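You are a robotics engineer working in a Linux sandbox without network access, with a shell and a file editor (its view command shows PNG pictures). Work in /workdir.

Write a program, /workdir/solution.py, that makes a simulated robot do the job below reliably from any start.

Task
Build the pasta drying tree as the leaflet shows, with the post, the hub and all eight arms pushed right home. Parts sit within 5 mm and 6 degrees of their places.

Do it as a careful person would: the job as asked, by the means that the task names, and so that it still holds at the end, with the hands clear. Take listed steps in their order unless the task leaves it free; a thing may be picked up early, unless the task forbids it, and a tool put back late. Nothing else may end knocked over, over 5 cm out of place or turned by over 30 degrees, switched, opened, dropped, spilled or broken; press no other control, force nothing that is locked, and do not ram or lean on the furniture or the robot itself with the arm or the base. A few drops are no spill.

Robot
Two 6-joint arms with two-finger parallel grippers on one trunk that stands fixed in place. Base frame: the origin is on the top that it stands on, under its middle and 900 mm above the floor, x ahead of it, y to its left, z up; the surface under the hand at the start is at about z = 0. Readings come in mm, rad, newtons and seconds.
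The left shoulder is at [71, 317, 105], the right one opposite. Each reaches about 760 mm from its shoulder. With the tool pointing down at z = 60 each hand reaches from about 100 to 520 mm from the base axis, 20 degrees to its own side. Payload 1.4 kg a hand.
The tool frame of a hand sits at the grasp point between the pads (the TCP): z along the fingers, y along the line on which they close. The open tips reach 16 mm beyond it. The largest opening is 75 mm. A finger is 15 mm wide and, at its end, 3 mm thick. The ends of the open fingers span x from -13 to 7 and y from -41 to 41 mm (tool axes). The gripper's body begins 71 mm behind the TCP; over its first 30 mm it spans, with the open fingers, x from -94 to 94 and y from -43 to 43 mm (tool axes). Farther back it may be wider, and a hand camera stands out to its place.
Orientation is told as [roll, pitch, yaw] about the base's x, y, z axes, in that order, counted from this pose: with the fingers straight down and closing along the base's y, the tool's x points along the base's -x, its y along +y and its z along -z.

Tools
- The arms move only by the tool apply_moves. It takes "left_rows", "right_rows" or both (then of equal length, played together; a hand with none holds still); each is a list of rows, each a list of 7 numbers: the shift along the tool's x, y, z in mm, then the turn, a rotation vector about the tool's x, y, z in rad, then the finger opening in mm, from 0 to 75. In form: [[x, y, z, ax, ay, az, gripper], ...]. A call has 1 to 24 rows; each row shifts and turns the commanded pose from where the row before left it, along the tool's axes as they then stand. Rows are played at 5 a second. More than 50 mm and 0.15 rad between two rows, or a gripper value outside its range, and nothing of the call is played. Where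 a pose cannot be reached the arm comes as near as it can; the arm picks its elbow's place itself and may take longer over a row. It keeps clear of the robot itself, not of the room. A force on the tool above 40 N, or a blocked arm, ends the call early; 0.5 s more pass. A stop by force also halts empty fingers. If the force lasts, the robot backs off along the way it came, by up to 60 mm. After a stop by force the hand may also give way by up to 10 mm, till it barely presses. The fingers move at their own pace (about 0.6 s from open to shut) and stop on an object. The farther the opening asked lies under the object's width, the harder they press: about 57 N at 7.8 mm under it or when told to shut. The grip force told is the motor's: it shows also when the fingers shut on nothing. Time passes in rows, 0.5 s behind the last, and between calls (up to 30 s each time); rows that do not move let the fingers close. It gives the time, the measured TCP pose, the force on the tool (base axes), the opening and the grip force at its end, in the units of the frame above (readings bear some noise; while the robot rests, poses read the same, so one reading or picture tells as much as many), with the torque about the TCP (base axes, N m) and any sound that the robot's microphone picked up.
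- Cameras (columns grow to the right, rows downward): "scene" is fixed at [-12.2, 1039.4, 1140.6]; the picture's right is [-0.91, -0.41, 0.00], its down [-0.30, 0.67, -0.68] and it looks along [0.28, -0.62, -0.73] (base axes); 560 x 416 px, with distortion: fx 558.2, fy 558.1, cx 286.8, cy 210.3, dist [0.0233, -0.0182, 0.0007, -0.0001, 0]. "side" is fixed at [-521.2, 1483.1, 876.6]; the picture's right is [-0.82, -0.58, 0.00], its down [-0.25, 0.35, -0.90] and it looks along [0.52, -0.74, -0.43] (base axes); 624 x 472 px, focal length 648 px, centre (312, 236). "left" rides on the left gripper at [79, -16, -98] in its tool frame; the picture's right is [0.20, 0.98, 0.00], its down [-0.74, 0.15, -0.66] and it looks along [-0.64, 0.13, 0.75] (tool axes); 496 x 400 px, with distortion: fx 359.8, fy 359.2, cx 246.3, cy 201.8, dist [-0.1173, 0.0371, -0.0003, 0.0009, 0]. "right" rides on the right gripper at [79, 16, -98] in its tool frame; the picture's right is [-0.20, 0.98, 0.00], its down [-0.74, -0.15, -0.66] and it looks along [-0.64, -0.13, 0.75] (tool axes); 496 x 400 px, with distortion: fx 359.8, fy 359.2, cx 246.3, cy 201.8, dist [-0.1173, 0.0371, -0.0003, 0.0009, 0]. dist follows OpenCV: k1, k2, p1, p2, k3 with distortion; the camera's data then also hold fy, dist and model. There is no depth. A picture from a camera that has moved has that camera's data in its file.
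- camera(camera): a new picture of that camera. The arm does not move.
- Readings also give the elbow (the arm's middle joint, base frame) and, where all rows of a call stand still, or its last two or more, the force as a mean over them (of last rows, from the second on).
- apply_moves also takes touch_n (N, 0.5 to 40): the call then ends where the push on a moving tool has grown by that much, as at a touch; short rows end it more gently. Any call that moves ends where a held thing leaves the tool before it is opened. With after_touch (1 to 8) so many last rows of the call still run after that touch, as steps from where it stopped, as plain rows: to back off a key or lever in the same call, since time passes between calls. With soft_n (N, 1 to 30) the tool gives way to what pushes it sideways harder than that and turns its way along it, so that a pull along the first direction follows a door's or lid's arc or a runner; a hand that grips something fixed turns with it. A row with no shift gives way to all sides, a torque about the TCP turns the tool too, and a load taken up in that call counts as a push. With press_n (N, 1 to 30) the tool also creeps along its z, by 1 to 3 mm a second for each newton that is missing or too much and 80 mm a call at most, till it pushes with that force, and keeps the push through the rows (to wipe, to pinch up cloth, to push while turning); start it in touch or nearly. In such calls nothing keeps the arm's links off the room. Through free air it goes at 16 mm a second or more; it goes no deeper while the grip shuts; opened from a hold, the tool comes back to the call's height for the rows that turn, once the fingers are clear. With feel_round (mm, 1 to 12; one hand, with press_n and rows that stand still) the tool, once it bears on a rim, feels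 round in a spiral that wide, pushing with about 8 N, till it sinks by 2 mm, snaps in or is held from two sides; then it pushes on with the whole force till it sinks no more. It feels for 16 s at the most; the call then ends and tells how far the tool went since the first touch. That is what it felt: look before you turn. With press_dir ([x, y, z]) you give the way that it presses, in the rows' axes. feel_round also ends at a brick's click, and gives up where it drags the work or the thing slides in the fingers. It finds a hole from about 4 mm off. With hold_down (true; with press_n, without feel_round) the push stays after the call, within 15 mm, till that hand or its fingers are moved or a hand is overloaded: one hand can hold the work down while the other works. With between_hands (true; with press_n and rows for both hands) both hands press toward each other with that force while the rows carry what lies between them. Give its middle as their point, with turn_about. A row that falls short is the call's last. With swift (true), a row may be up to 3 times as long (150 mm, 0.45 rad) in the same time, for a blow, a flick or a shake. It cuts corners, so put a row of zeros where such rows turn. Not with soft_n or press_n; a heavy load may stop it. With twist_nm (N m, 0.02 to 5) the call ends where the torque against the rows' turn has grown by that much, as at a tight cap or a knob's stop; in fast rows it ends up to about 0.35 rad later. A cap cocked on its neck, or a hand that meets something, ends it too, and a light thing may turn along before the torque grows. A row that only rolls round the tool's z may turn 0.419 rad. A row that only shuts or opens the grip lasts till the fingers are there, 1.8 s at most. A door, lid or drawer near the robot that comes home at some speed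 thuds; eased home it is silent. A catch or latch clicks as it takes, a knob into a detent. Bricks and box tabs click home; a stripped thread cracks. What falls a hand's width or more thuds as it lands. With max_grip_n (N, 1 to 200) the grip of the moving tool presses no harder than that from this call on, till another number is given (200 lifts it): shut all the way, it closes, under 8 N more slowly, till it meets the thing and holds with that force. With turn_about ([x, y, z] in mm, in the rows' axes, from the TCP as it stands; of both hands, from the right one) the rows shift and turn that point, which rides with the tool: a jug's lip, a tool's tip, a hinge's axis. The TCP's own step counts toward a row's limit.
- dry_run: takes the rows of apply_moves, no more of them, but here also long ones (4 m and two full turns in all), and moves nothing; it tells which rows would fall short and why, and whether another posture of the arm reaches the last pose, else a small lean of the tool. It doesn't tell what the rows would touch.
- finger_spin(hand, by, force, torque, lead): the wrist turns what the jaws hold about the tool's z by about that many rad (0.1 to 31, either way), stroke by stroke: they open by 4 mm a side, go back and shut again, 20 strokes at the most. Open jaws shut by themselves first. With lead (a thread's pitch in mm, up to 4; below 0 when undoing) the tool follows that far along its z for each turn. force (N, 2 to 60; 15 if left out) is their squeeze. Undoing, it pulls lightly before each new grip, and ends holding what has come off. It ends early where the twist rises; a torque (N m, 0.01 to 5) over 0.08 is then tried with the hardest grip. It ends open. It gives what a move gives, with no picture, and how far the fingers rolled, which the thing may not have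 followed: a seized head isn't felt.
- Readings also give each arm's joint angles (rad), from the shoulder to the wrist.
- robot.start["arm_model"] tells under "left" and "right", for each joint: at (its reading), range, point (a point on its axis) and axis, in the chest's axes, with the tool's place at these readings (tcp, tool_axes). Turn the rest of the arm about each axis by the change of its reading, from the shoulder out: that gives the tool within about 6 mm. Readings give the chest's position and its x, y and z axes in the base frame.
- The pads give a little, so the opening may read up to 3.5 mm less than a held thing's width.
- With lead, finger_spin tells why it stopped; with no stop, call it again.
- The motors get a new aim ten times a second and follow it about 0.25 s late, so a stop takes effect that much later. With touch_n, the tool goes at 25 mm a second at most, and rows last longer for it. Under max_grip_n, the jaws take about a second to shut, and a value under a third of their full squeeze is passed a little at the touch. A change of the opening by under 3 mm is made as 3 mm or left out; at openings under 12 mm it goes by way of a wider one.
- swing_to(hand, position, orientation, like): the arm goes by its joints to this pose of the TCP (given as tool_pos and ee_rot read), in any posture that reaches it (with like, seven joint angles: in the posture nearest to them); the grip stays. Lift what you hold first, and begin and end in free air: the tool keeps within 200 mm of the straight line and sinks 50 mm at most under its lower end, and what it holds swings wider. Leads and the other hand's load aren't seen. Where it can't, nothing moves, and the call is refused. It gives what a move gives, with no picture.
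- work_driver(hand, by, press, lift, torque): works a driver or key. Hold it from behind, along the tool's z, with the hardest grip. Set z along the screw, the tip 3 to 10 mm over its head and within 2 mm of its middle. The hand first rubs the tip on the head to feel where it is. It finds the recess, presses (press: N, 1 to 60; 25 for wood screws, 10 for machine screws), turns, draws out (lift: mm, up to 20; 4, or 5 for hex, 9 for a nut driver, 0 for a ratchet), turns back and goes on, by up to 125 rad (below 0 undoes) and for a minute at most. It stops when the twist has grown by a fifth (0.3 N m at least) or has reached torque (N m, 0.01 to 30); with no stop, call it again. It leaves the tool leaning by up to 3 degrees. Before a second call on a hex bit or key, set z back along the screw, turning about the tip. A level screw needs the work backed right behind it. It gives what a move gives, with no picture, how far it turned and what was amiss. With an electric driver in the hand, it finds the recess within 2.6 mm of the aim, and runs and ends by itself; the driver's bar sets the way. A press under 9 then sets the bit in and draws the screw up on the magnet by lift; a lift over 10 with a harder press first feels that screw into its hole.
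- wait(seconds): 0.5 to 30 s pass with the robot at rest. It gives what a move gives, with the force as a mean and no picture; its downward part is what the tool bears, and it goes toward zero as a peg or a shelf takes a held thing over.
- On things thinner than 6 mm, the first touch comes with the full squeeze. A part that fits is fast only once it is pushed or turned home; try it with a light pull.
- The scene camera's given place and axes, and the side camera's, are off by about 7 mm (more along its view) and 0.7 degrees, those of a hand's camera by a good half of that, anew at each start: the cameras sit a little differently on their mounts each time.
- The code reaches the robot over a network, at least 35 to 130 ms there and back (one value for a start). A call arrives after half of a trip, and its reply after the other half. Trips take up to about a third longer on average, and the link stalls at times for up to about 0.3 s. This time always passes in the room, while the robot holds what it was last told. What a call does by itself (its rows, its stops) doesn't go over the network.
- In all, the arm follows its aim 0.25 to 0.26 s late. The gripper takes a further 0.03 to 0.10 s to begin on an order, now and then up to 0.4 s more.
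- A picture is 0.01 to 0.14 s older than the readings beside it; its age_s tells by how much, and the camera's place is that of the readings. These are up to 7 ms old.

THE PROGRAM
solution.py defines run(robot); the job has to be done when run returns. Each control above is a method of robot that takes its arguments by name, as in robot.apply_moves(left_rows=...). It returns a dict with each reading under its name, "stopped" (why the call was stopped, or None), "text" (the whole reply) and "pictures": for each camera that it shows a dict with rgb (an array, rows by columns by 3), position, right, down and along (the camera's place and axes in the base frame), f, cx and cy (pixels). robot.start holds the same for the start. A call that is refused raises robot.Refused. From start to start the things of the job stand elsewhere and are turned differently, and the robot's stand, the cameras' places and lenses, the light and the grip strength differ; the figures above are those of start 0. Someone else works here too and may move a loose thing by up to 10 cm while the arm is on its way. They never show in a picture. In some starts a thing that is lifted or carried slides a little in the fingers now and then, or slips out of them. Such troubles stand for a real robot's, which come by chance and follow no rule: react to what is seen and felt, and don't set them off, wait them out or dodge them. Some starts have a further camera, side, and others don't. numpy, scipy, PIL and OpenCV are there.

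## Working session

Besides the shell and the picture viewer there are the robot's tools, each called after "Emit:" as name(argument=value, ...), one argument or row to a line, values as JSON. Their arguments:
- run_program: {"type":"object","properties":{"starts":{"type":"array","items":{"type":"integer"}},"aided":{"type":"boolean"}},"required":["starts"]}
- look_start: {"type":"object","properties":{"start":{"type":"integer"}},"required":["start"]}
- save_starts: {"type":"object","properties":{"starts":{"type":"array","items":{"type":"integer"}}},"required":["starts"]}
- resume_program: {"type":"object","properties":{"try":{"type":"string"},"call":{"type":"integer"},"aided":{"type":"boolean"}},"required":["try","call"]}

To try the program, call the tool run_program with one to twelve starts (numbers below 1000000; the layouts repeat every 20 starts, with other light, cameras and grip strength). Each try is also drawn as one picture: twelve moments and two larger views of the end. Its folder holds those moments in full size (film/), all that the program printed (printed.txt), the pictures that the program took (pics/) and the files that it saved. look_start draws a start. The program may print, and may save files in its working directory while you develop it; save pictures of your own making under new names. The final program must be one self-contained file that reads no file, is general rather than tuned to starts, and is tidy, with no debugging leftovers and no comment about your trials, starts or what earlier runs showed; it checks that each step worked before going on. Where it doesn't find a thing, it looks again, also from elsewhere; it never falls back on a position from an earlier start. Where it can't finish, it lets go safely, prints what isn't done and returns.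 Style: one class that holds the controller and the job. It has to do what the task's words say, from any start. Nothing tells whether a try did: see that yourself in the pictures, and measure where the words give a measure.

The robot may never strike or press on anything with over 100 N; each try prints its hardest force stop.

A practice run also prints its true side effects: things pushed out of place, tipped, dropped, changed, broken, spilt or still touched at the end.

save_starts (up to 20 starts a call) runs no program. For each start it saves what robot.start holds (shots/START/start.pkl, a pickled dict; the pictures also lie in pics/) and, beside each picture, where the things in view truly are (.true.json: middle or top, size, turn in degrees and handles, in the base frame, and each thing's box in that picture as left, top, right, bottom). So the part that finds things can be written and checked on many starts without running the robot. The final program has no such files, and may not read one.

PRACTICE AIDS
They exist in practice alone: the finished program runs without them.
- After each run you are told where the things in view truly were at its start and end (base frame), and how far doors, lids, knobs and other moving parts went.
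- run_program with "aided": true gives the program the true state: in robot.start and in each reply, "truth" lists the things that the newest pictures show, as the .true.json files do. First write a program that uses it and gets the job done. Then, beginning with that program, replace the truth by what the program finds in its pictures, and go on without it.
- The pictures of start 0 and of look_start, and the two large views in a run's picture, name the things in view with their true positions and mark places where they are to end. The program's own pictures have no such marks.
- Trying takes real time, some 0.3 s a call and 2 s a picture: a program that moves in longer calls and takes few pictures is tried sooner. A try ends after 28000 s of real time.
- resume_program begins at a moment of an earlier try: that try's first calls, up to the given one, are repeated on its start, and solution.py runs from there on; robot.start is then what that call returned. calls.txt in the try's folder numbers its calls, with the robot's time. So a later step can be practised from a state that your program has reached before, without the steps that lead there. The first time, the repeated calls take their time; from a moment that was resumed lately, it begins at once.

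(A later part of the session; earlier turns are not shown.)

```bash
cd /workdir && sed -n 1010,1420p solution.py
```

```text
                if clear(node, facing[-1]):
                    path = (grown + [node] + facing[::-1])[::-1 if k % 2 else 1]
                    break
        if path is None:
            return None
        short = [0]
        while short[-1] < len(path) - 1:
            short.append(next(k for k in range(len(path) - 1, short[-1], -1)
                              if k == short[-1] + 1 or clear(path[short[-1]], path[k])))
        return np.array([path[k] for k in short[1:]])

    def viewpoints(self, arm, points, distance, dislike, extra):
        """Joint angles from which the camera sees these points, best first: along a line of sight
        that the function dislike rates low."""
        point = np.mean(points, 0)
        heading = np.arctan2(*(point - arm.links[0][:3, 3])[1::-1])
        yaw, pitch, roll, column, row, far = self.rng.uniform(
            [-2.4, -0.6, -2.2, -0.3, -0.4, 0.8], [2.4, 2.0, 2.2, 0.3, 0.05, 1.6], (30000, 6)).T
        eyes = spin(Z, heading + yaw) @ spin(Y, -pitch) @ DOWN @ spin(Z, roll) @ self.mount(arm)
        rays = np.einsum('nij,nj->ni', eyes[:, :3, :3], unit(np.c_[column, row, np.ones(len(row))]))
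        eyes[:, :3, 3] = point - distance * far[:, None] * rays
        q = self.aim(arm, eyes @ inv(self.mount(arm)))
        easy = (self.slack(arm, q) > 9) & (abs(q[:, 4]) < radians(67))
        q, eyes, rays, far = (a[easy] for a in (q, eyes, rays, far))
        seen = carry(inv(eyes), points).reshape(-1, 3)
        hidden = (abs(seen[:, :2]) > seen[:, 2:] * [0.66, 0.52]).any(1)
        for solid in self.finger_solids(arm.width):
            hidden |= self.beyond(self.hull(carry(inv(self.mount(arm)), solid)), seen) < 0.03
        hidden = hidden.reshape(len(q), len(points))
        cost = dislike(rays) + abs(far - 1) + norm((q - arm.q) * LEVERS, axis=1) / 3000
        order, other = np.argsort(cost + 2 * hidden.mean(1)), self.other(arm)
        screens = np.vstack(self.balls(other, other.q, other.width))
        clear = []
        for k in range(0, len(order), 100):
            batch = order[k:k + 100]
            clear += list(batch[self.clearance(arm, q[batch], extra=extra) > 22])
            if len(clear) > 40:
                break
        for k in clear:
            hidden[k] |= self.screened(eyes[k, :3, 3], points, screens)
        return q[sorted(clear, key=lambda k: cost[k] + 2 * hidden[k].mean())]

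    # ---------------------------------------------------------------- moving

    def play(self, arm, path):
        """Sends joint commands as rows. Where the robot would meet itself, it notes that instead."""
        for k in range(0, len(path), 24):
            tools = self.chain(arm, np.vstack([arm.sent, path[k:k + 24]]))[6]
            steps = untwist(inv(tools[:-1]) @ tools[1:])
            rows = {arm.name + '_rows': np.c_[steps, np.full(len(steps), arm.grip)].tolist()}
            short = abs(steps).max() > 1e-6 and re.search(r'short: row (\d+)', self.robot.dry_run(**rows)['text'])
            if short:
                arm.goal = arm.sent - arm.trim
                arm.barred.append(path[k + int(short[1]) - 1])
                raise RuntimeError(f'the {arm.name} arm cannot go that way')
            reply = self.robot.apply_moves(**rows)
            arm.sent = path[k:k + 24][-1]
            self.note(reply)
            if reply['stopped'] or any('out of reach' in key for key in reply):
                arm.sent, arm.goal, arm.trim = arm.q, arm.q, np.zeros(6)
                raise RuntimeError(f"the move was stopped: {reply['stopped'] or 'out of reach'}")

    def follow(self, arm, waypoints, pace, rest=1):
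        """Moves through joint waypoints at about pace mm a row."""
        arm.goal = waypoints[-1]
        nodes = np.vstack([arm.sent, np.clip(waypoints + arm.trim, *arm.limits + [[0.004], [-0.004]])])
        fine = np.vstack([nodes[:1]] + [np.linspace(a, b, 21)[1:] for a, b in zip(nodes, nodes[1:])])
        tools = self.chain(arm, fine)[6]
        steps = untwist(inv(tools[:-1]) @ tools[1:])
        length = np.cumsum(np.maximum(norm(steps[:, :3], axis=1), 230 * norm(steps[:, 3:], axis=1)) + 1e-6)
        count = int(length[-1] / pace) + 1
        at = np.r_[np.arange(1, count + 1) / count, np.ones(rest)] * length[-1]
        self.play(arm, np.array([np.interp(at, np.r_[0, length], column) for column in fine.T]).T)

    def travel(self, arm, goal):
        """Tries ways to these joint angles till the robot accepts one, and tells whether it did."""
        arm.barred = []
        for tries in range(6):
            barred = any(norm((goal - bar) * LEVERS) < 20 for bar in arm.barred)
            waypoints = None if barred or self.slack(arm, goal) < 0 else self.route(arm, goal)
            if waypoints is None:
                break
            arm.trim = np.zeros(6)
            try:
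                self.follow(arm, waypoints, 28, rest=2)
                return True
            except RuntimeError:
                if len(arm.barred) == tries:
                    raise
        return False

    def go(self, arm, *goals):
        """Goes to the first of these joint angles to which there is a clear way."""
        if not any(self.travel(arm, goal) for goal in goals):
            raise RuntimeError(f'there is no clear way for the {arm.name} arm')
        if arm.held:
            self.shake(arm.held, 1.5)

    def straight(self, arm, T):
        """Joint waypoints of the straight line to the tool pose T."""
        start = self.frames(arm, arm.goal)[6]
        q = self.aim(arm, start @ twist(np.linspace(0, 1, 9)[1:, None] * untwist(inv(start) @ T)))
        if self.slack(arm, q).min() < 0:
            raise RuntimeError(f'the {arm.name} arm is at a joint limit')
        return q

    def slide(self, arm, T, pace=12.0):
        self.follow(arm, self.straight(arm, T), pace)

    def servo(self, arm, T, gain=0.6):
        """A short, slow move. Friction leaves the joints off their goals, so a share of the last
        miss is added to the commands."""
        arm.trim = arm.trim + gain * (arm.goal - arm.q)
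        self.slide(arm, T, 4)

    def fingers(self, arm, opening):
        arm.grip = float(opening)
        self.play(arm, np.tile(arm.sent, (4, 1)))

    def view(self, arm, points, distance, dislike, extra=()):
        """Looks at some points from a good place. Gives the parts that the picture confirms."""
        if arm.grip < 70:
            self.fingers(arm, 75)
        goals = self.viewpoints(arm, np.asarray(points, float), distance, dislike, extra)
        if not len(goals):
            return []
        self.go(arm, *goals[:9:3])
        return self.look(arm)

    def park(self, arm):
        if norm(arm.goal - arm.parking) > 0.01:
            self.go(arm, arm.parking)

    # ---------------------------------------------------------------- finding the parts

    def scan(self, arm, patches):
        """Looks down on patches of the bench, as long as some part is missing."""
        if arm.held:
            return
        for x, y in patches:
            if len(self.known()) < len(self.parts):
                points = [[x + dx, y + dy, 20] for dx in (-150, -70, 0, 70, 150) for dy in (-55, 0, 55)]
                self.view(arm, points, 310, lambda rays: np.arccos(-rays[:, 2]))
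        self.park(arm)

    def rise(self):
        """Learns from the own fingers how each camera sits, and lifts both hands off the bench."""
        for arm in self.arms:
            self.fit(self.shot(arm, self.robot.start['pictures'][arm.name]), [arm])
            self.follow(arm, np.array([arm.q - [0, 0.6, 0, 0, 0, 0]]), 25)

    def survey(self):
        """Finds the parts, and with them the errors of both arms."""
        self.scan(self.left, [(375, y) for y in (540, 420, 300, 180)])
        self.scan(self.right, [(375, y) for y in (230, 110, -10, -130)])
        self.search()

    def measure_bench(self):
        """The area that is free of clutter ends a hand's width beyond the rods' places."""
        for rod in self.rods:
            if rod.T is not None and rod.parent is None:
                rod.origin = self.where(rod)
        spots = np.array([rod.origin[:3, 3] for rod in self.rods if rod.origin is not None])
        if len(spots) > 4:
            self.bench = np.array([[0, spots[:, 1].min() - 115],
                                   [np.median(spots[:, 0]) + ROD_HALF + 30, spots[:, 1].max() + 115]])

    @staticmethod
    def racked(T):
        """Whether a loose rod with this pose lies in a rack."""
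        return T[2, 3] > BOARD + 11

    def search(self):
        """Looks for missing parts round their last places, then all over, from new places each time."""
        for part in self.parts:
            if part.T is None and part.last is not None:
                arm = min(self.arms, key=lambda arm: (bool(arm.held), norm(arm.links[0][:3, 3] - part.last)))
                self.scan(arm, [(min(part.last[0], 400), part.last[1] + dy) for dy in (0, -90, 90)])
        for x in (400, 280):
            aside = self.rng.uniform(-50, 50)
            self.scan(self.left, [(x, y + aside) for y in range(600, 150, -110)])
            self.scan(self.right, [(x, y + aside) for y in range(-170, 280, 110)])

    def require(self, *parts):
        """Makes sure that the places of these parts are known."""
        if any(part.T is None for part in parts):
            self.search()
        for part in parts:
            if part.T is None:
                raise RuntimeError(f'the {part.kind} is not to be seen')

    # ---------------------------------------------------------------- choosing what comes next

    def make_places(self):
        """Where parts belong, with the leaflet's step. A place has several seats that look the
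        same. The hub's holes don't tell how its socket is turned, so it has a row for each case."""
        turns = spin(Z, np.arange(8) * pi / 4)
        places = [('post', self.foot, 2, turns[None, ::2] @ shift((FOOT_HEIGHT + SHOULDER) * Z)),
                  ('hub', self.post, 3, np.array([turns[::2], turns[1::2]]) @ shift(SHOULDER * Z))]
        rolls = spin(Z, radians([[180 + turn for turn in sorted(range(-120, 121, 12), key=abs)]]))
        places += [('rod', self.hub, 4 + k % 2, T @ shift((ROD_HALF - HOLE_DEPTH) * Z) @ rolls)
                   for k, T in enumerate(HOLE_FRAMES)]
        return [Rec(kind=kind, base=base, step=step, seats=seats, part=None, home=False, pushes=0,
                    trust=np.ones(2)) for kind, base, step, seats in places]

    def turns(self, part):
        """Renamings of a loose part's axes that leave it looking the same. Bars get their x up."""
        if part.kind == 'hub':
            return spin(Z, np.arange(8) * pi / 4)
        roll = upward(self.where(part))
        return spin(Z, roll - wrap(roll, pi / 2) * (part.kind == 'post')) @ spin(X, np.array([0, pi]))

    def rods_by(self, step, but=None):
        """Spheres round the rods that will be in the hub by the end of a step."""
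        seats = [place.seats[0, 0] for place in self.places[2:] if place.step <= step and place is not but]
        return carry_balls(self.where(self.hub) @ np.array(seats), KIT['rod'].balls).reshape(-1, 4) if seats else ()

    def grasp_pose(self, part, grips):
        """Tool poses for grips on a part, raised where the fingertips would touch the ground."""
        tools = self.where(part) @ grips
        ground = min(BOARD, self.where(part)[2, 3] - 6) + 1.5
        tips = carry(tools, square(1, 16) * [6.5, KIT[part.kind].opening / 2, 1])[..., 2].min(-1)
        return shift((ground - tips).clip(0)[..., None] * Z) @ tools

    def pick_room(self, arm, part, step):
        """Room for taking a loose part up, for each of its turns and grips. Grasps that are like
        one that has failed come last."""
        kit, turns = KIT[part.kind], self.turns(part)
        tools = self.grasp_pose(part, turns[:, None] @ kit.grips)
        loose = [other for other in self.known() if other.parent is None and other.kind == 'rod']
        room = self.margin(arm, np.stack([tools, tools @ shift(-70 * Z), shift(60 * Z) @ tools], -3),
                           ignore=loose + [part], width=kit.opening, alone=True, extra=self.rods_by(step))
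        hand = self.hand_balls(arm, kit.opening)
        hands = carry_balls(tools, hand)
        close = np.minimum(self.part_gap(hands, [part]), self.part_gap(hands[..., hand[:, 2] < -70, :]) - 8)
        if part.kind == 'rod' and self.racked(self.where(part)):
            close = np.minimum(close, self.between(hands, carry_balls(self.where(part) @ turns[0], RACK_RAILS)))
        room = np.minimum(room, 15 * close)
        if part.kind == 'post':  # held far from its middle, it may sag in the fingers
            room = np.minimum(room, 400 / (abs(kit.grips[:, 2, 3]) + 1))
        for T in self.shunned:
            like = norm((tools - T)[..., :3, :] * [50, 50, 50, 1], axis=(-1, -2)) < 25
            room[like] = np.minimum(room[like], 3 + room[like] / 10)
        return room

    def seat_room(self, arm, place, seats, grips):
        """Room for putting a part in and drawing the hand back, for these seats and grips."""
        kit, seats = KIT[place.kind], self.where(place.base) @ seats
        stops = [seats @ shift(out * Z) @ grips for out in (-kit.give, max(kit.depth + 14, 0.6 * kit.hover))]
        room = self.margin(arm, np.stack(stops + [seats @ grips @ shift(-35 * Z)], -3), width=kit.width + 22,
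                           ignore=[place.part, place.base if place.kind == 'hub' else None], alone=True,
                           extra=self.rods_by(place.step, place))
        if place.kind == 'rod':  # close to its own shoulder, the other hand can hardly watch
            apart = norm((seats - self.other(arm).links[0])[..., :2, 3], axis=-1)
            room = np.minimum(room, (apart / 2 - 110).clip(2))
        return room

    def grip_rooms(self, place):
        """Room for putting a part into a place, for each hand and grip."""
        grips = KIT[place.kind].grips[:, None, None]
        return np.array([self.seat_room(arm, place, place.seats, grips) for arm in self.arms]).max(3).min(2)

    def choose(self):
        """The next job in the leaflet's order, for the part nearest to the tree. All rods are
        matched with holes, arms and grips at once, so that none is left without room."""
        first = min((place for place in self.places if not place.part), key=lambda place: place.step)
        places = [place for place in self.places if place.kind == first.kind and not place.part]
        if any(part.T is None for part in self.parts if part.kind == first.kind):
            self.search()
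        self.require(first.base)
        self.measure_bench()
        parts = [part for part in self.known() if part.kind == first.kind and part.parent is None]
        if not parts:
            raise RuntimeError(f'there is no {first.kind} to be seen')
        parts.sort(key=lambda part: norm((self.where(part) - self.where(self.foot))[:3, 3]))
        grips = KIT[first.kind].grips
        picks = {step: np.array([[self.pick_room(arm, part, 0 if (part, step) == (parts[0], first.step) else step)
                                  for arm in self.arms] for part in parts])
                 for step in {place.step for place in places}}
        rooms = []
        for place in places:
            pick, seat = picks[place.step], self.grip_rooms(place)[:, None]
            room = np.minimum(pick, seat) + 0.1 * np.minimum(pick + seat, 60)
            rooms.append(np.minimum(room, 3 + (room - 3) * place.trust[:, None, None]))
        best = np.max(rooms, (2, 3, 4))
        matched = list(zip(*linear_sum_assignment(np.exp(-best.clip(-50) / 5))))
        stand, astray = self.places[0], norm((self.where(self.foot) - WORKPLACE)[:2, 3]) > 25
        if stand.home and stand.pushes < 4 and astray and min(best[pair] for pair in matched) < 7:
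            stand.pushes += 1
            return self.choose_again(stand)  # which draws the tree back to the workplace
        pairs = [(i, k) for i, k in np.argwhere(best > 3) if places[i].step == first.step]
        if pairs:
            i, k = min(pairs, key=lambda pair: (pair not in matched, pair[1], -best[pair]))
            place, part, room = places[i], parts[k], rooms[i][k]
        else:  # the part is first laid down somewhere else
            place, part, room = first, parts[0], picks[first.step][0]
        if room.max() < 3:
            self.forget(part)  # so that it is looked at afresh
            raise RuntimeError(f'no hand can take the {part.kind} up')
        side, turn, grip = np.unravel_index(room.argmax(), room.shape)
        self.attach(part, None, self.turns(part)[turn])
        return Rec(part=part, place=place, arm=self.arms[side], grip=grips[grip], seat=None, setbacks=0,
                   detour=not pairs, again=False)

    def choose_again(self, place):
        """The job of pushing a part home that stands out of its seat."""
        part, kit, hand = place.part, KIT[place.kind], self.hand_balls(self.left, 46)
        grips = kit.grips[self.between(carry_balls(kit.grips, hand[hand[:, 2] < -70]), kit.balls) > 7]
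        tools = self.where(place.base) @ place.seats[0] @ grips[:, None]
        rooms = np.array([np.minimum(self.seat_room(arm, place, place.seats[0], grips[:, None]),
                                     self.elbow_room(arm, tools)) for arm in self.arms])
        if rooms.max() < 3:
            raise RuntimeError(f'no hand can get at the {part.kind} to push it home')
        side, grip, seat = np.unravel_index(rooms.argmax(), rooms.shape)
        self.attach(part, place.base, spin(Z, untwist(inv(part.T) @ place.seats[0, seat])[5]))
        place.home = False
        return Rec(part=part, place=place, arm=self.arms[side], grip=grips[grip], seat=place.seats[0, seat],
                   setbacks=0, detour=False, again=True)

    # ---------------------------------------------------------------- picking

    def reach(self, arm, part, grip, opening):
        """Brings the open fingers round a part, looking twice on the way that it is still there."""
        start, away = self.where(part), 35 if part.parent else 70
        self.park(self.other(arm))
        self.fingers(arm, opening)
        self.go(arm, self.aim(arm, self.grasp_pose(part, grip) @ shift(-away * Z)))
        for back in (0.4 * away, 4):
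            self.look(arm)
            if part.T is None or norm((self.where(part) - start)[:3] * [60, 60, 60, 1]) > 22:
                raise RuntimeError(f'the {part.kind} has been moved')
            self.slide(arm, self.grasp_pose(part, grip) @ shift(-back * Z), 10)
        self.servo(arm, self.grasp_pose(part, grip))

    def pick(self, job):
        """Takes the job's part, and lifts a loose one."""
        arm, part, kit, loose = job.arm, job.part, KIT[job.part.kind], job.part.parent is None
        self.reach(arm, part, job.grip, kit.opening if loose else kit.width + 22)
        if loose:
            part.origin, job.grasp = self.where(part), self.where(arm)
        self.take(job)
        if loose:
            self.slide(arm, shift(60 * Z) @ self.where(arm))
            self.shake(part, 1)
            self.look(arm)

    def take(self, job):
        """Shuts the fingers, which bring the part into their middle plane."""
        arm, part, opening = job.arm, job.part, job.arm.grip
        self.fingers(arm, 0)
        if abs(arm.width - KIT[part.kind].width + 1) > 3:
            self.shunned.append(self.where(arm))
            self.fingers(arm, opening)
            self.slide(arm, self.where(arm) @ shift(-50 * Z))
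            self.shake(part, 3)
            self.look(arm)
            raise RuntimeError(f'the fingers missed the {part.kind}')
        slip = untwist(inv(self.where(arm)) @ self.where(part) @ job.grip) * [1, 0, 1, 0, 1, 0]
        self.put(part, arm, twist(slip) @ inv(job.grip), 0, 0)
        self.loosen(part, [2, 0.25, 2], [0.6, 2, 0.6], about=job.grip)
        arm.held, job.place.part = part, None

    def free_spots(self, part):
        """Poses in which a held part could lie on the board, nearest first to where it came from."""
        kit, ((_, y0), (x1, y1)) = KIT[part.kind], self.bench
        ways = np.mgrid[-240:121:24, -288:289:24, :1].reshape(3, -1).T
        spots = shift(ways[np.argsort(norm(ways, axis=1))]) @ part.origin
        spots[1:, 2, 3] = BOARD + (part.kind != 'hub') * kit.width / 2
        balls = carry_balls(spots, kit.balls)
        free = ((balls[..., :2] > [x1 - 310, y0 + 80]) & (balls[..., :2] < [x1 - 20, y1 - 80])).all((1, 2))
        for rod in self.rods:
            if rod.origin is not None and self.racked(rod.origin):
                free &= self.between(balls, carry_balls(rod.origin @ spin(Z, upward(rod.origin)), RACK_RAILS)) > 5
        free[0] = True
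        free &= self.part_gap(balls) > 6
        return spots[free] if free.any() else spots[:1]

    def choose_spot(self, job):
        """The nearest spot for the held part from which a hand can well bring it to its place."""
        part, place, options = job.part, job.place, []
        seat = 0 if place.base.T is None else self.grip_rooms(place)[:, None]
        for spot in self.free_spots(part):
            spots = spot @ inv(place.seats[0, 0]) @ place.seats[0]
            tools = spots @ inv(part.T)
            room = self.margin(job.arm, shift(np.outer([30, 50], Z)) @ tools[:, None], alone=True)
            later = -99
            if room.max() > 6:
                lying = Rec(kind=part.kind, parent=None, T=spot)
                later = np.minimum([self.pick_room(arm, lying, place.step) for arm in self.arms], seat).max()
            options.append((min(room.max(), 6), later, spots[(room.clip(None, 12) - tools[:, 2, 2]).argmax()]))
            if later > (9 if len(options) > 1 or job.detour else 3):
                break
        return max(options, key=lambda option: option[:2])[2]

    def set_down(self, job):
        """Lays the held part back on the bench."""
        arm, part, spot = job.arm, job.part, self.choose_spot(job)
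        if hasattr(job, 'grasp'):
            self.shunned.append(job.grasp)
        self.park(self.other(arm))
        self.go(arm, self.aim(arm, shift(50 * Z) @ spot @ inv(part.T)))
        self.look(arm)
        self.slide(arm, shift(8 * Z) @ spot @ inv(part.T), 8)
        self.servo(arm, shift(Z) @ spot @ inv(part.T))
        self.fingers(arm, KIT[part.kind].opening)
        arm.held = self.job = None
        self.put(part, None, spot, 3, 3)
        self.slide(arm, self.where(arm) @ shift(-60 * Z))
        self.look(arm)

    # ---------------------------------------------------------------- lining up
```

```bash
cd /workdir && sed -n 1420,1844p solution.py
```

```text
    # ---------------------------------------------------------------- lining up

    def seat_pose(self, job):
        return self.where(job.place.base) @ job.seat

    def tool_for(self, job, out):
        """The tool pose that holds the job's part this far out of its seat."""
        return self.seat_pose(job) @ shift(out * Z) @ inv(job.part.T)

    def miss(self, part, place):
        """How far the part's leading point is beside and out of where it belongs."""
        lead = [KIT[part.kind].lead * Z]
        return (carry(inv(self.where(place.base) @ place.seats[0, 0]) @ self.where(part), lead) - lead)[0]

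    def doubt(self, part, base, weights):
        """Covariance of the part's leading point against the base, weighted along the part's axes."""
        G, T = self.motion(part) - self.motion(base), self.where(part)
        J = G[:3] + np.cross(G[3:].T, carry(T, [KIT[part.kind].lead * Z])).T
        J = T[:3, :3] * weights @ T[:3, :3].T @ J
        return J @ self.cov @ J.T

    def hover(self, job, out):
        """Carries the part to the roomiest of its seats, stopping this far out if there is room."""
        self.require(job.place.base)
        seats = job.place.seats[0]
        room = self.seat_room(job.arm, job.place, seats, inv(job.part.T))
        if room.max() <= 0:
            self.set_down(job)
            raise RuntimeError(f'the {job.part.kind} sits badly in the fingers')
        job.seat = seats[room.argmax()]
        self.park(self.other(job.arm))
        outs = np.linspace(KIT[job.part.kind].depth + 14, out, 5)
        tools = np.array([self.tool_for(job, out) for out in outs])
        room = self.margin(job.arm, tools[:, None], width=job.arm.width, alone=True, ignore=[job.place.base])
        best = (np.minimum.accumulate(room).clip(None, 10) + outs / 100).argmax()
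        self.go(job.arm, *self.aim(job.arm, tools[[best, 0]]))

    def watch(self, arm, part, base, dislike, extra=()):
        """Has a free hand look at a part and its base."""
        post = [-130, -100, -30, 40] if part.parent in self.arms else [-90, 100, 120, 130, 140]
        marks = {'post': (post, ring(80, FOOT_HEIGHT, 6), 310),
                 'hub': ([0, 0, 20, 40, 60], np.outer([40, 90, 130], Z), 190),
                 'rod': ([-80, -55, 55, 85, 88], ring(HUB_RADIUS, 17, 5), 235)}
        levels, points, distance = marks[part.kind]
        own = np.vstack([np.outer(levels, Z)] + [ring(HUB_RADIUS, 0, 4)] * (part is self.hub))
        points = np.vstack([carry(self.where(part), own), carry(self.where(base), points)])
        return self.view(arm, points, distance, dislike, extra)

    def assist(self, job, dislike):
        """Has the other hand watch the job, out of the way that the working hand is to take."""
        way = [self.tool_for(job, 0), self.tool_for(job, 0) @ shift(-35 * Z), self.tool_for(job, 30)]
        extra = np.concatenate(self.balls(job.arm, self.aim(job.arm, np.array(way)))[2:], 1).reshape(-1, 4)
        base, held = self.where(job.place.base), job.part.T
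        seen = self.watch(self.other(job.arm), job.part, job.place.base, dislike, extra)
        if job.place.base.T is None or norm((self.where(job.place.base) - base)[:3] * [20, 20, 20, 1]) > 25:
            raise RuntimeError(f'the {job.place.base.kind} has been moved')
        if norm((job.part.T - held)[:3, 3]) > 20:
            raise RuntimeError(f'the {job.part.kind} sits elsewhere in the fingers')
        return seen

    def find_socket(self, job):
        """Looks under the held hub to learn how its square socket is turned."""
        for _ in range(4):
            if self.hub in self.assist(job, lambda rays: 3 * abs(rays[:, 2] - 0.62)):
                poses = self.hub.T @ spin(Z, np.array([0, pi / 4]))
                lead = self.best_pose(self.snap(self.other(job.arm)), self.hub, poses)
                if lead > 0.012:
                    return
        raise RuntimeError("the hub's socket is not to be seen")

    def sight(self, job):
        """Looks from two or more sides, till the part's place against its base is well known."""
        part, base, used, good = job.part, job.place.base, [np.zeros(3)], 0
        low, high = {'post': (-0.7, -0.35), 'hub': (-0.05, 0.5), 'rod': (-1, 0.6)}[part.kind]

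        def dislike(rays):
            C = self.doubt(part, base, [1, 1, 0.5])
            return (np.einsum('ni,ij,nj->n', rays, C, rays) / np.trace(C)
                    + 0.6 * (rays @ self.where(part)[:3, 2]) ** 2 + ((rays @ np.transpose(used)) ** 6).sum(1)
                    + 4 * abs(rays[:, 2] - rays[:, 2].clip(low, high)))

        for k in range(6):
            seen = self.assist(job, dislike)
            used.append(unit(self.seat_pose(job)[:3, 3] - self.eye(self.other(job.arm))[:3, 3]))
            good += part in seen and base in seen
            spread = np.sqrt(np.linalg.eigvalsh(self.doubt(part, base, [1, 1, 0.5])).max())
            if good >= 2 and spread < 0.5 + 0.1 * k and part in seen and base in seen:
                return
        raise RuntimeError(f'the {part.kind} and its place are not seen well enough')

    def approach(self, job, out, tolerance):
        """Brings the part onto its way in, this far out of its seat. The joints stick and slip,
        so it asks for less the longer it takes."""
        for k in range(12):
            self.servo(job.arm, self.tool_for(job, out))
            if norm(self.miss(job.part, job.place)[:2]) < tolerance * (1 + (k / 8) ** 2):
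                return
        raise RuntimeError(f'the {job.part.kind} does not come into line')

    def line_up(self, job):
        """Brings the held part right in front of its seat."""
        arm, part, kit, job.again = job.arm, job.part, KIT[job.part.kind], False
        if part is self.hub:
            self.hover(job, kit.hover + 13)
            self.find_socket(job)
        self.hover(job, kit.hover)
        self.shake(part, 1.5)
        self.look(arm)
        self.sight(job)
        if self.seat_room(arm, job.place, job.seat[None], inv(part.T)) <= 0:
            raise RuntimeError(f'there is no room to push the {part.kind} home')
        self.slide(arm, self.tool_for(job, kit.depth + 16), 8)
        self.approach(job, kit.depth + 8, 1.5)
        self.shake(part, 0.5)
        for eye in (self.other(arm), arm):
            self.look(eye)
            if job.place.base.T is None or job.place.base.absent or part.absent:
                raise RuntimeError(f'the {part.kind} or its place has shifted')
        self.approach(job, kit.depth + 3.5, 0.7)

    # ---------------------------------------------------------------- putting in

    def engaged(self, job):
        """Whether the held part's leading end is in its seat, or against the rim."""
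        if job.seat is None or job.place.base.T is None:
            return False
        miss = self.miss(job.part, job.place)
        return norm(miss[:2]) < 15 and -15 < miss[2] < KIT[job.part.kind].depth + 1

    def wiggle(self, job, out, stuck=False):
        """Moves the part along its seat's axis till it is this far out, swaying it in a figure of
        eight. The tree is so light that a part which rubs would tip it over rather than slide.
        A part that is stuck sways wider, and a square joint is then also turned to and fro."""
        arm, seat = job.arm, self.seat_pose(job)
        start = (inv(seat) @ self.frames(arm, arm.goal)[6] @ job.part.T)[2, 3]
        turn = radians(6) * (stuck and job.part.kind != 'rod')
        cycles = max(round(abs(out - start) / 3.2), 5 if turn else 3)
        t = np.arange(1, 8 * cycles + 1) / 8
        sway = (1.4 if stuck and not turn else 1) * np.c_[2.5 * np.sin(2 * pi * t), 2 * np.sin(pi * t), 0 * t]
        sway = sway @ (self.where(job.place.base) @ job.place.seats[0, 0])[:3, :3].T
        # The wrist trails its command, which swings the far end of the post the way the fingers point.
        stray = 1.5 * (job.part is self.post) * np.sign(start - out) * unit(inv(job.part.T)[:3, 2] * [1, 1, 0])
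        way = shift(np.outer(start + (out - start) * t / cycles, Z) - stray)
        way = way @ spin(Z, turn * np.sin(2 * pi * t / cycles))
        q = self.aim(arm, shift(sway) @ seat @ way @ inv(job.part.T))
        q = np.vstack([arm.goal, q[self.slack(arm, q) > 0]])
        arm.goal = q[-1]
        self.play(arm, np.clip(np.vstack([q, q[-1]]) + arm.trim, *arm.limits + [[0.004], [-0.004]]))

    def lag(self, job):
        """How far the part is out of its seat while it leans on the tree. The filter isn't told."""
        before, tree = self.snapshot(), self.family(self.foot)
        for part in tree[:3]:
            self.loosen(part, 2 if part is self.foot else 0.2, 1.5, shift(KIT[part.kind].lead * Z))
        self.loosen(job.part, [1.5, 1.5, 1], 1)
        self.fit(self.snap(self.other(job.arm)), tree + [job.part])
        lag = self.miss(job.part, job.place)
        self.restore(before)
        return lag[2]

    def enter(self, job):
        """Pushes the part past the rim, then home, and tells whether it is well in. How deep it
        sits is seen best when it has been let go."""
        kit = KIT[job.part.kind]
        stages = [(kit.depth - 7 - kit.give, kit.depth - 5, kit.depth - 4), (-kit.give, 2.5, kit.depth - 12)]
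        if job.again:
            self.wiggle(job, -kit.give - 1, stuck=True)
        for out, good, worst in stages:
            if self.miss(job.part, job.place)[2] > out + 3:
                self.wiggle(job, out)
                if self.lag(job) > good:
                    self.wiggle(job, out - 2, stuck=True)
                    if self.lag(job) > worst:
                        return False
        self.slide(job.arm, self.tool_for(job, -1), 4)
        return True

    def back_out(self, job):
        self.wiggle(job, KIT[job.part.kind].depth + 8)
        self.settle(4)
        if job.part is self.post:  # the socket may be turned otherwise than was thought
            self.loosen(self.foot, 0, 20 * Z)

    def rest(self, place, out=0, turn=0):
        """Takes a part to rest in its seat, this far out and turned this far within the joint's play."""
        part, rod = place.part, place.kind == 'rod'
        lead = ROD_PIVOT if rod else shift((KIT[place.kind].lead + 10) * Z)
        T = lead @ spin(Y, -DROOP) @ inv(lead) if rod else spin(Z, np.clip(wrap(turn, pi / 2), -0.03, 0.03))
        self.put(part, place.base, place.seats[0, 0] @ shift(out * Z) @ T, 0, 0)
        self.loosen(part, 0.3, [3, 1.2, 0] if rod else [0.4, 0.4, 1], lead)

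    def settle(self, mm):
        """After a push the tree stands upright again, but may have slid, and turned in its joints."""
        self.shake(self.foot, mm)
        for place in self.places[:2]:
            if place.home:
                self.rest(place, turn=untwist(inv(place.seats[0, 0]) @ place.part.T)[5])

    def draw_foot(self, job):
        """Slides and turns the foot, by its post, as near to the workplace as there is room."""
        foot, shares = self.where(self.foot), np.linspace(0.2, 1, 5)
        turn = np.clip(wrap(untwist(inv(foot) @ WORKPLACE)[5], pi / 2), -0.3, 0.3)
        x, y, turned = np.mgrid[-100:151:10, -150:151:10, 0:2].reshape(3, -1)
        ways = np.c_[x, y, 0 * x]
        cost = norm(ways - (WORKPLACE - foot)[:3, 3], axis=1) + np.hypot(x, y) / 10 - 200 * abs(turn) * turned
        for k in np.argsort(cost):
            if norm(ways[k]) < 15 and abs(turn * turned[k]) < 0.05:
                return
            feet = shift(np.outer(shares, ways[k])) @ foot @ spin(Z, shares * turn * turned[k])
            rims = carry_balls(feet, KIT['foot'].balls)
            gaps, tools = self.part_gap(rims, [self.foot]), feet @ inv(foot) @ self.where(job.arm)
            tools = np.concatenate([tools, tools[-1:] @ shift(-35 * Z)])
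            if (gaps.min() > min(gaps[0] - 1, 35) and gaps[-1] > 15
                    and rims[-1, :, 0].max() < self.bench[1, 0] - 35
                    and self.margin(job.arm, tools, width=55, ignore=[self.foot], alone=True) > 8):
                break
        self.park(self.other(job.arm))
        self.foot.T = feet[-1]
        self.loosen(self.foot, [4, 4, 0], 0.9 * Z)
        self.slide(job.arm, self.tool_for(job, 0), 3)

    def let_go(self, job):
        """Leaves the part in its seat and draws the hand back."""
        arm, part, place, kit = job.arm, job.part, job.place, KIT[job.part.kind]
        arm.held, place.part, self.job = None, part, None
        place.pushes += 1
        self.rest(place)
        self.settle(1.5)
        self.fingers(arm, kit.width + 22)
        self.slide(arm, self.where(arm) @ shift(-35 * Z), 6)

    def give_up(self, job):
        """Leaves the held part in its seat if it is well in, and else lays it back on the bench."""
        if self.engaged(job):
            if self.lag(job) < KIT[job.part.kind].depth - 12:
                return self.let_go(job)
            self.back_out(job)
        self.set_down(job)

    # ---------------------------------------------------------------- checking

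    def inspect(self, places):
        """Looks till it is known how deep the parts sit in these places. A part that is gone is
        forgotten. One that stands out gets another push, which is the job that this gives."""
        used, confirmed = [np.zeros(3)], []

        def spread(place):
            return np.sqrt(np.trace(self.doubt(place.part, place.base, Z))) + (place.part not in confirmed)

        def dislike(rays):
            return (2 * (rays @ self.where(worst.part)[:3, 2]) ** 2 + ((rays @ np.transpose(used)) ** 6).sum(1)
                    + 3 * abs(rays[:, 2] - rays[:, 2].clip(*(-0.6, -0.35) if worst.kind == 'post' else (-1, 0.7))))

        for place in places:
            if place.kind == 'rod':
                self.rest(place, max(self.miss(place.part, place)[2], 0))
            self.loosen(place.part, 3 * Z, 0)
        arms = sorted(self.arms, key=lambda arm: norm(self.eye(arm)[:3, 3] - self.where(places[0].part)[:3, 3]))
        for k in range(5 + len(places)):
            worst, arm = max(places, key=spread), arms[(k + 1) % 2]
            if spread(worst) < 0.8:
                break
            confirmed += self.watch(arm, worst.part, worst.base, dislike) if k else self.look(arm)
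            used.append(unit(self.where(worst.part)[:3, 3] - self.eye(arm)[:3, 3]))
        job = None
        for place in places:
            out = self.miss(place.part, place)[2] + 2 * max(spread(place) - 1.5, 0)
            if place.part.absent > 2 and not place.base.absent:
                self.forget(place.part)
                place.part = None
            elif out < (2.6 if place.kind == 'rod' else 3.2):
                place.home = True
            elif place.pushes < 4:
                job = job or self.choose_again(place)
            elif out < 5:
                place.home = True
            else:
                raise RuntimeError(f'the {place.kind} does not go right home')
        return job

    @staticmethod
    def aside(place):
        """How far the middle of a seated rod is to one side of its hole's axis."""
        return (inv(place.seats[0, 0]) @ place.part.T)[1, 3]

    def crooked(self, tolerance):
        return [place for place in self.places[2:] if place.home and abs(self.aside(place)) > tolerance]

    def choose_nudge(self, rod):
        """A hand and a grip for steering a seated rod: far out on it, with the fingers closing level."""
        tools = self.where(rod) @ NUDGES
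        ways = np.stack([tools, tools @ shift(-35 * Z)], 1)
        rooms = np.array([np.minimum(self.margin(arm, ways, width=46, alone=True), self.elbow_room(arm, tools))
                          for arm in self.arms])
        merit = rooms.clip(None, 11) + NUDGES[:, 2, 3] / 20 - 5 * tools[:, 2, 1] ** 2 + rooms.clip(0) / 50
        side, best = np.unravel_index(np.where(rooms > 4, merit, -99).argmax(), rooms.shape)
        if rooms[side, best] <= 4:
            raise RuntimeError('no hand can get at the rod to straighten it')
        return self.arms[side], NUDGES[best]

    def steer(self, arm, place, grip):
        """With the fingers close round a seated rod, swings it till it is seen in line with its hole.
        The first swing goes farther, by the gap to the finger that pushes and by what the rod gives."""
        rod = place.part
        pivot = self.where(rod) @ ROD_PIVOT
        middle, lever = -ROD_PIVOT[2, 3], (grip - ROD_PIVOT)[2, 3]
        for tries in range(3):
            aside = self.aside(place)
            if abs(aside) < 0.8 + 0.2 * (tries > 0):
                return
            farther = np.sign(aside) * (tries == 0) * (1 / lever + 0.4 / middle)
            pivot = pivot @ spin(X, aside / middle + farther)
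            tool = pivot @ inv(ROD_PIVOT) @ grip
            for k in range(8):
                self.servo(arm, tool)
                if abs((self.where(arm) - tool)[:3, 3] @ pivot[:3, 1]) < 0.5 + 0.1 * k:
                    break
            self.rest(place, self.miss(rod, place)[2])
            self.look(arm)

    def straighten(self, place):
        """Brings a rod into line with its hole, between fingers that do not quite shut."""
        arm, grip = self.choose_nudge(place.part)
        self.reach(arm, place.part, grip, 46)
        try:
            self.fingers(arm, KIT['rod'].width + 1.6)
            self.steer(arm, place, grip)
        finally:
            self.fingers(arm, 46)
            self.slide(arm, self.where(arm) @ shift(-35 * Z), 6)

    # ---------------------------------------------------------------- the whole job

    def advance(self):
        """Checks the parts put in last, or brings one more part into its place."""
        unchecked = [place for place in self.places if place.part and not place.home]
        if unchecked and not self.job:
            self.job = self.inspect(unchecked)
            return
        job = self.job = self.job or self.choose()
        if not job.arm.held:
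            self.pick(job)
        if job.detour:
            return self.set_down(job)
        if job.setbacks > 2:
            job.place.trust[self.arms.index(job.arm)] /= 10  # the other hand may do better
            return self.give_up(job)
        for _ in range(3):
            if not self.engaged(job):
                self.line_up(job)
            if self.enter(job):
                if job.part is self.post:
                    self.draw_foot(job)
                return self.let_go(job)
            self.back_out(job)
        raise RuntimeError(f'the {job.part.kind} does not go in')

    def recover(self):
        """After a setback: sees whether the part is still in the fingers."""
        self.note(self.robot.wait(seconds=1))
        job = self.job
        if job and job.arm.held and job.arm.width < KIT[job.part.kind].width - 5:
            if self.engaged(job):
                return self.let_go(job)
            self.forget(job.part)
            job.arm.held = None
        if job and job.arm.held:
            job.setbacks += 1
        else:
            self.job = None

    def attempt(self, step, *arguments):
        """Runs a step. If that goes wrong, it tells so and clears up."""
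        for action in (lambda: step(*arguments), self.recover):
            try:
                return action()
            except Exception as trouble:
                print(f'Setback: {trouble}.')

    def work(self):
        """Goes on till all parts are home, or nothing more has been gained for some time."""
        most, idle = 0, 0
        while (count := sum(place.home for place in self.places)) < len(self.places) and idle < 14:
            most, idle = max(count, most), (idle + 1) * (count <= most)
            self.attempt(self.advance)

    def finish(self):
        """The holes have play, so the later rods may have shaken earlier ones loose or aside.
        All are checked again and put right, till a check finds nothing amiss."""
        for tolerance in (1.2, 1.5, 1.7, 2, np.inf):
            self.loosen(self.hub, 0, 2 * Z)
            for place in self.places[2:]:
                place.home = False
            self.work()
            crooked = self.crooked(tolerance)
            if not crooked:
                return
            for place in crooked:
                self.attempt(self.straighten, place)

    def free_hands(self):
        if self.job and self.job.arm.held:
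            self.give_up(self.job)
        for arm in self.arms:
            self.park(arm)

    def build(self):
        self.attempt(self.rise)
        self.attempt(self.survey)
        if len(self.known()) < len(self.parts):
            self.attempt(self.survey)
        self.work()
        if all(place.home for place in self.places):
            self.finish()
        for _ in range(3):
            self.attempt(self.free_hands)
        undone = [place.kind for place in self.places if not place.home]
        if undone:
            print('Not home: ' + ', '.join(f'{undone.count(kind)} x {kind}' for kind in KIT if kind in undone) + '.')
        if crooked := self.crooked(3):
            print(f'Not straight: {len(crooked)} x rod.')


def run(robot):
    TreeBuilder(robot).build()
```

```bash
cd /workdir && head -5 runs/053_start241/calls.txt | cut -c1-220; python - <<'EOF'
import re
for s in (241,247):
    L=open(f'/workdir/runs/053_start{s}/calls.txt').read().splitlines()
    print(s,len(L))
    for i,l in enumerate(L):
        if 'wait' in l: print('   ',l[:100], '| prev:', L[i-1][:100])
EOF
ls dev; cat dev/lg.sh
```

```text
1 0.6 s dry_run
2 2.9 s apply_moves
3 3.5 s dry_run
4 5.9 s apply_moves
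5 6.6 s dry_run
241 1079
    807 1321.4 s wait | prev: 806 1319.8 s dry_run
    933 1555.7 s wait | prev: 932 1554.1 s dry_run
    975 1660.5 s wait | prev: 974 1658.9 s dry_run
    1029 1780.3 s wait | prev: 1028 1778.7 s dry_run
247 1090
    1086 1795.4 s wait | prev: 1085 1793.8 s dry_run
    1088 1797.2 s wait | prev: 1087 1795.6 s dry_run
    1090 1799.0 s wait | prev: 1089 1797.4 s dry_run
__pycache__
an1.py
an10.py
an11.py
an12.py
an13.py
an14.py
an2.py
an20.py
an21.py
an22.py
an23.py
an24.py
an25.py
an26.py
an27.py
an28.py
an29.py
an3.py
an30.py
an31.py
an32.py
an4.py
an5.py
an6.py
an7.py
an8.py
an9.py
body.py
cal.py
cal2.py
cam.py
dbg.py
draw.py
e1.py
e2.py
e3.py
e4.py
e5.py
e6.py
e7.py
ed.py
fin.py
final_v1.py
final_v2.py
final_v3.py
final_v4.py
final_v5.py
fing.py
fit.py
fr1.py
fr2.py
fr3.py
full.py
hack.py
k2.py
kin.py
lg.sh
main.py
mk.sh
mock.py
mont.py
off.py
rep.py
seq.py
st1.py
st10.py
st11.py
st2.py
st3.py
st4.py
st5.py
st6.py
st7.py
st8.py
st9.py
truth.py
x1.py
x2.py
xp.py
grep -vE "^look .*\| [0-9]{1,2} [0-9.]+s$|sight|seat room|^         |== mark|lag|ready|None \{'stops so far" /workdir/runs/$1/out.txt | uniq | cut -c1-${2:-190}
```

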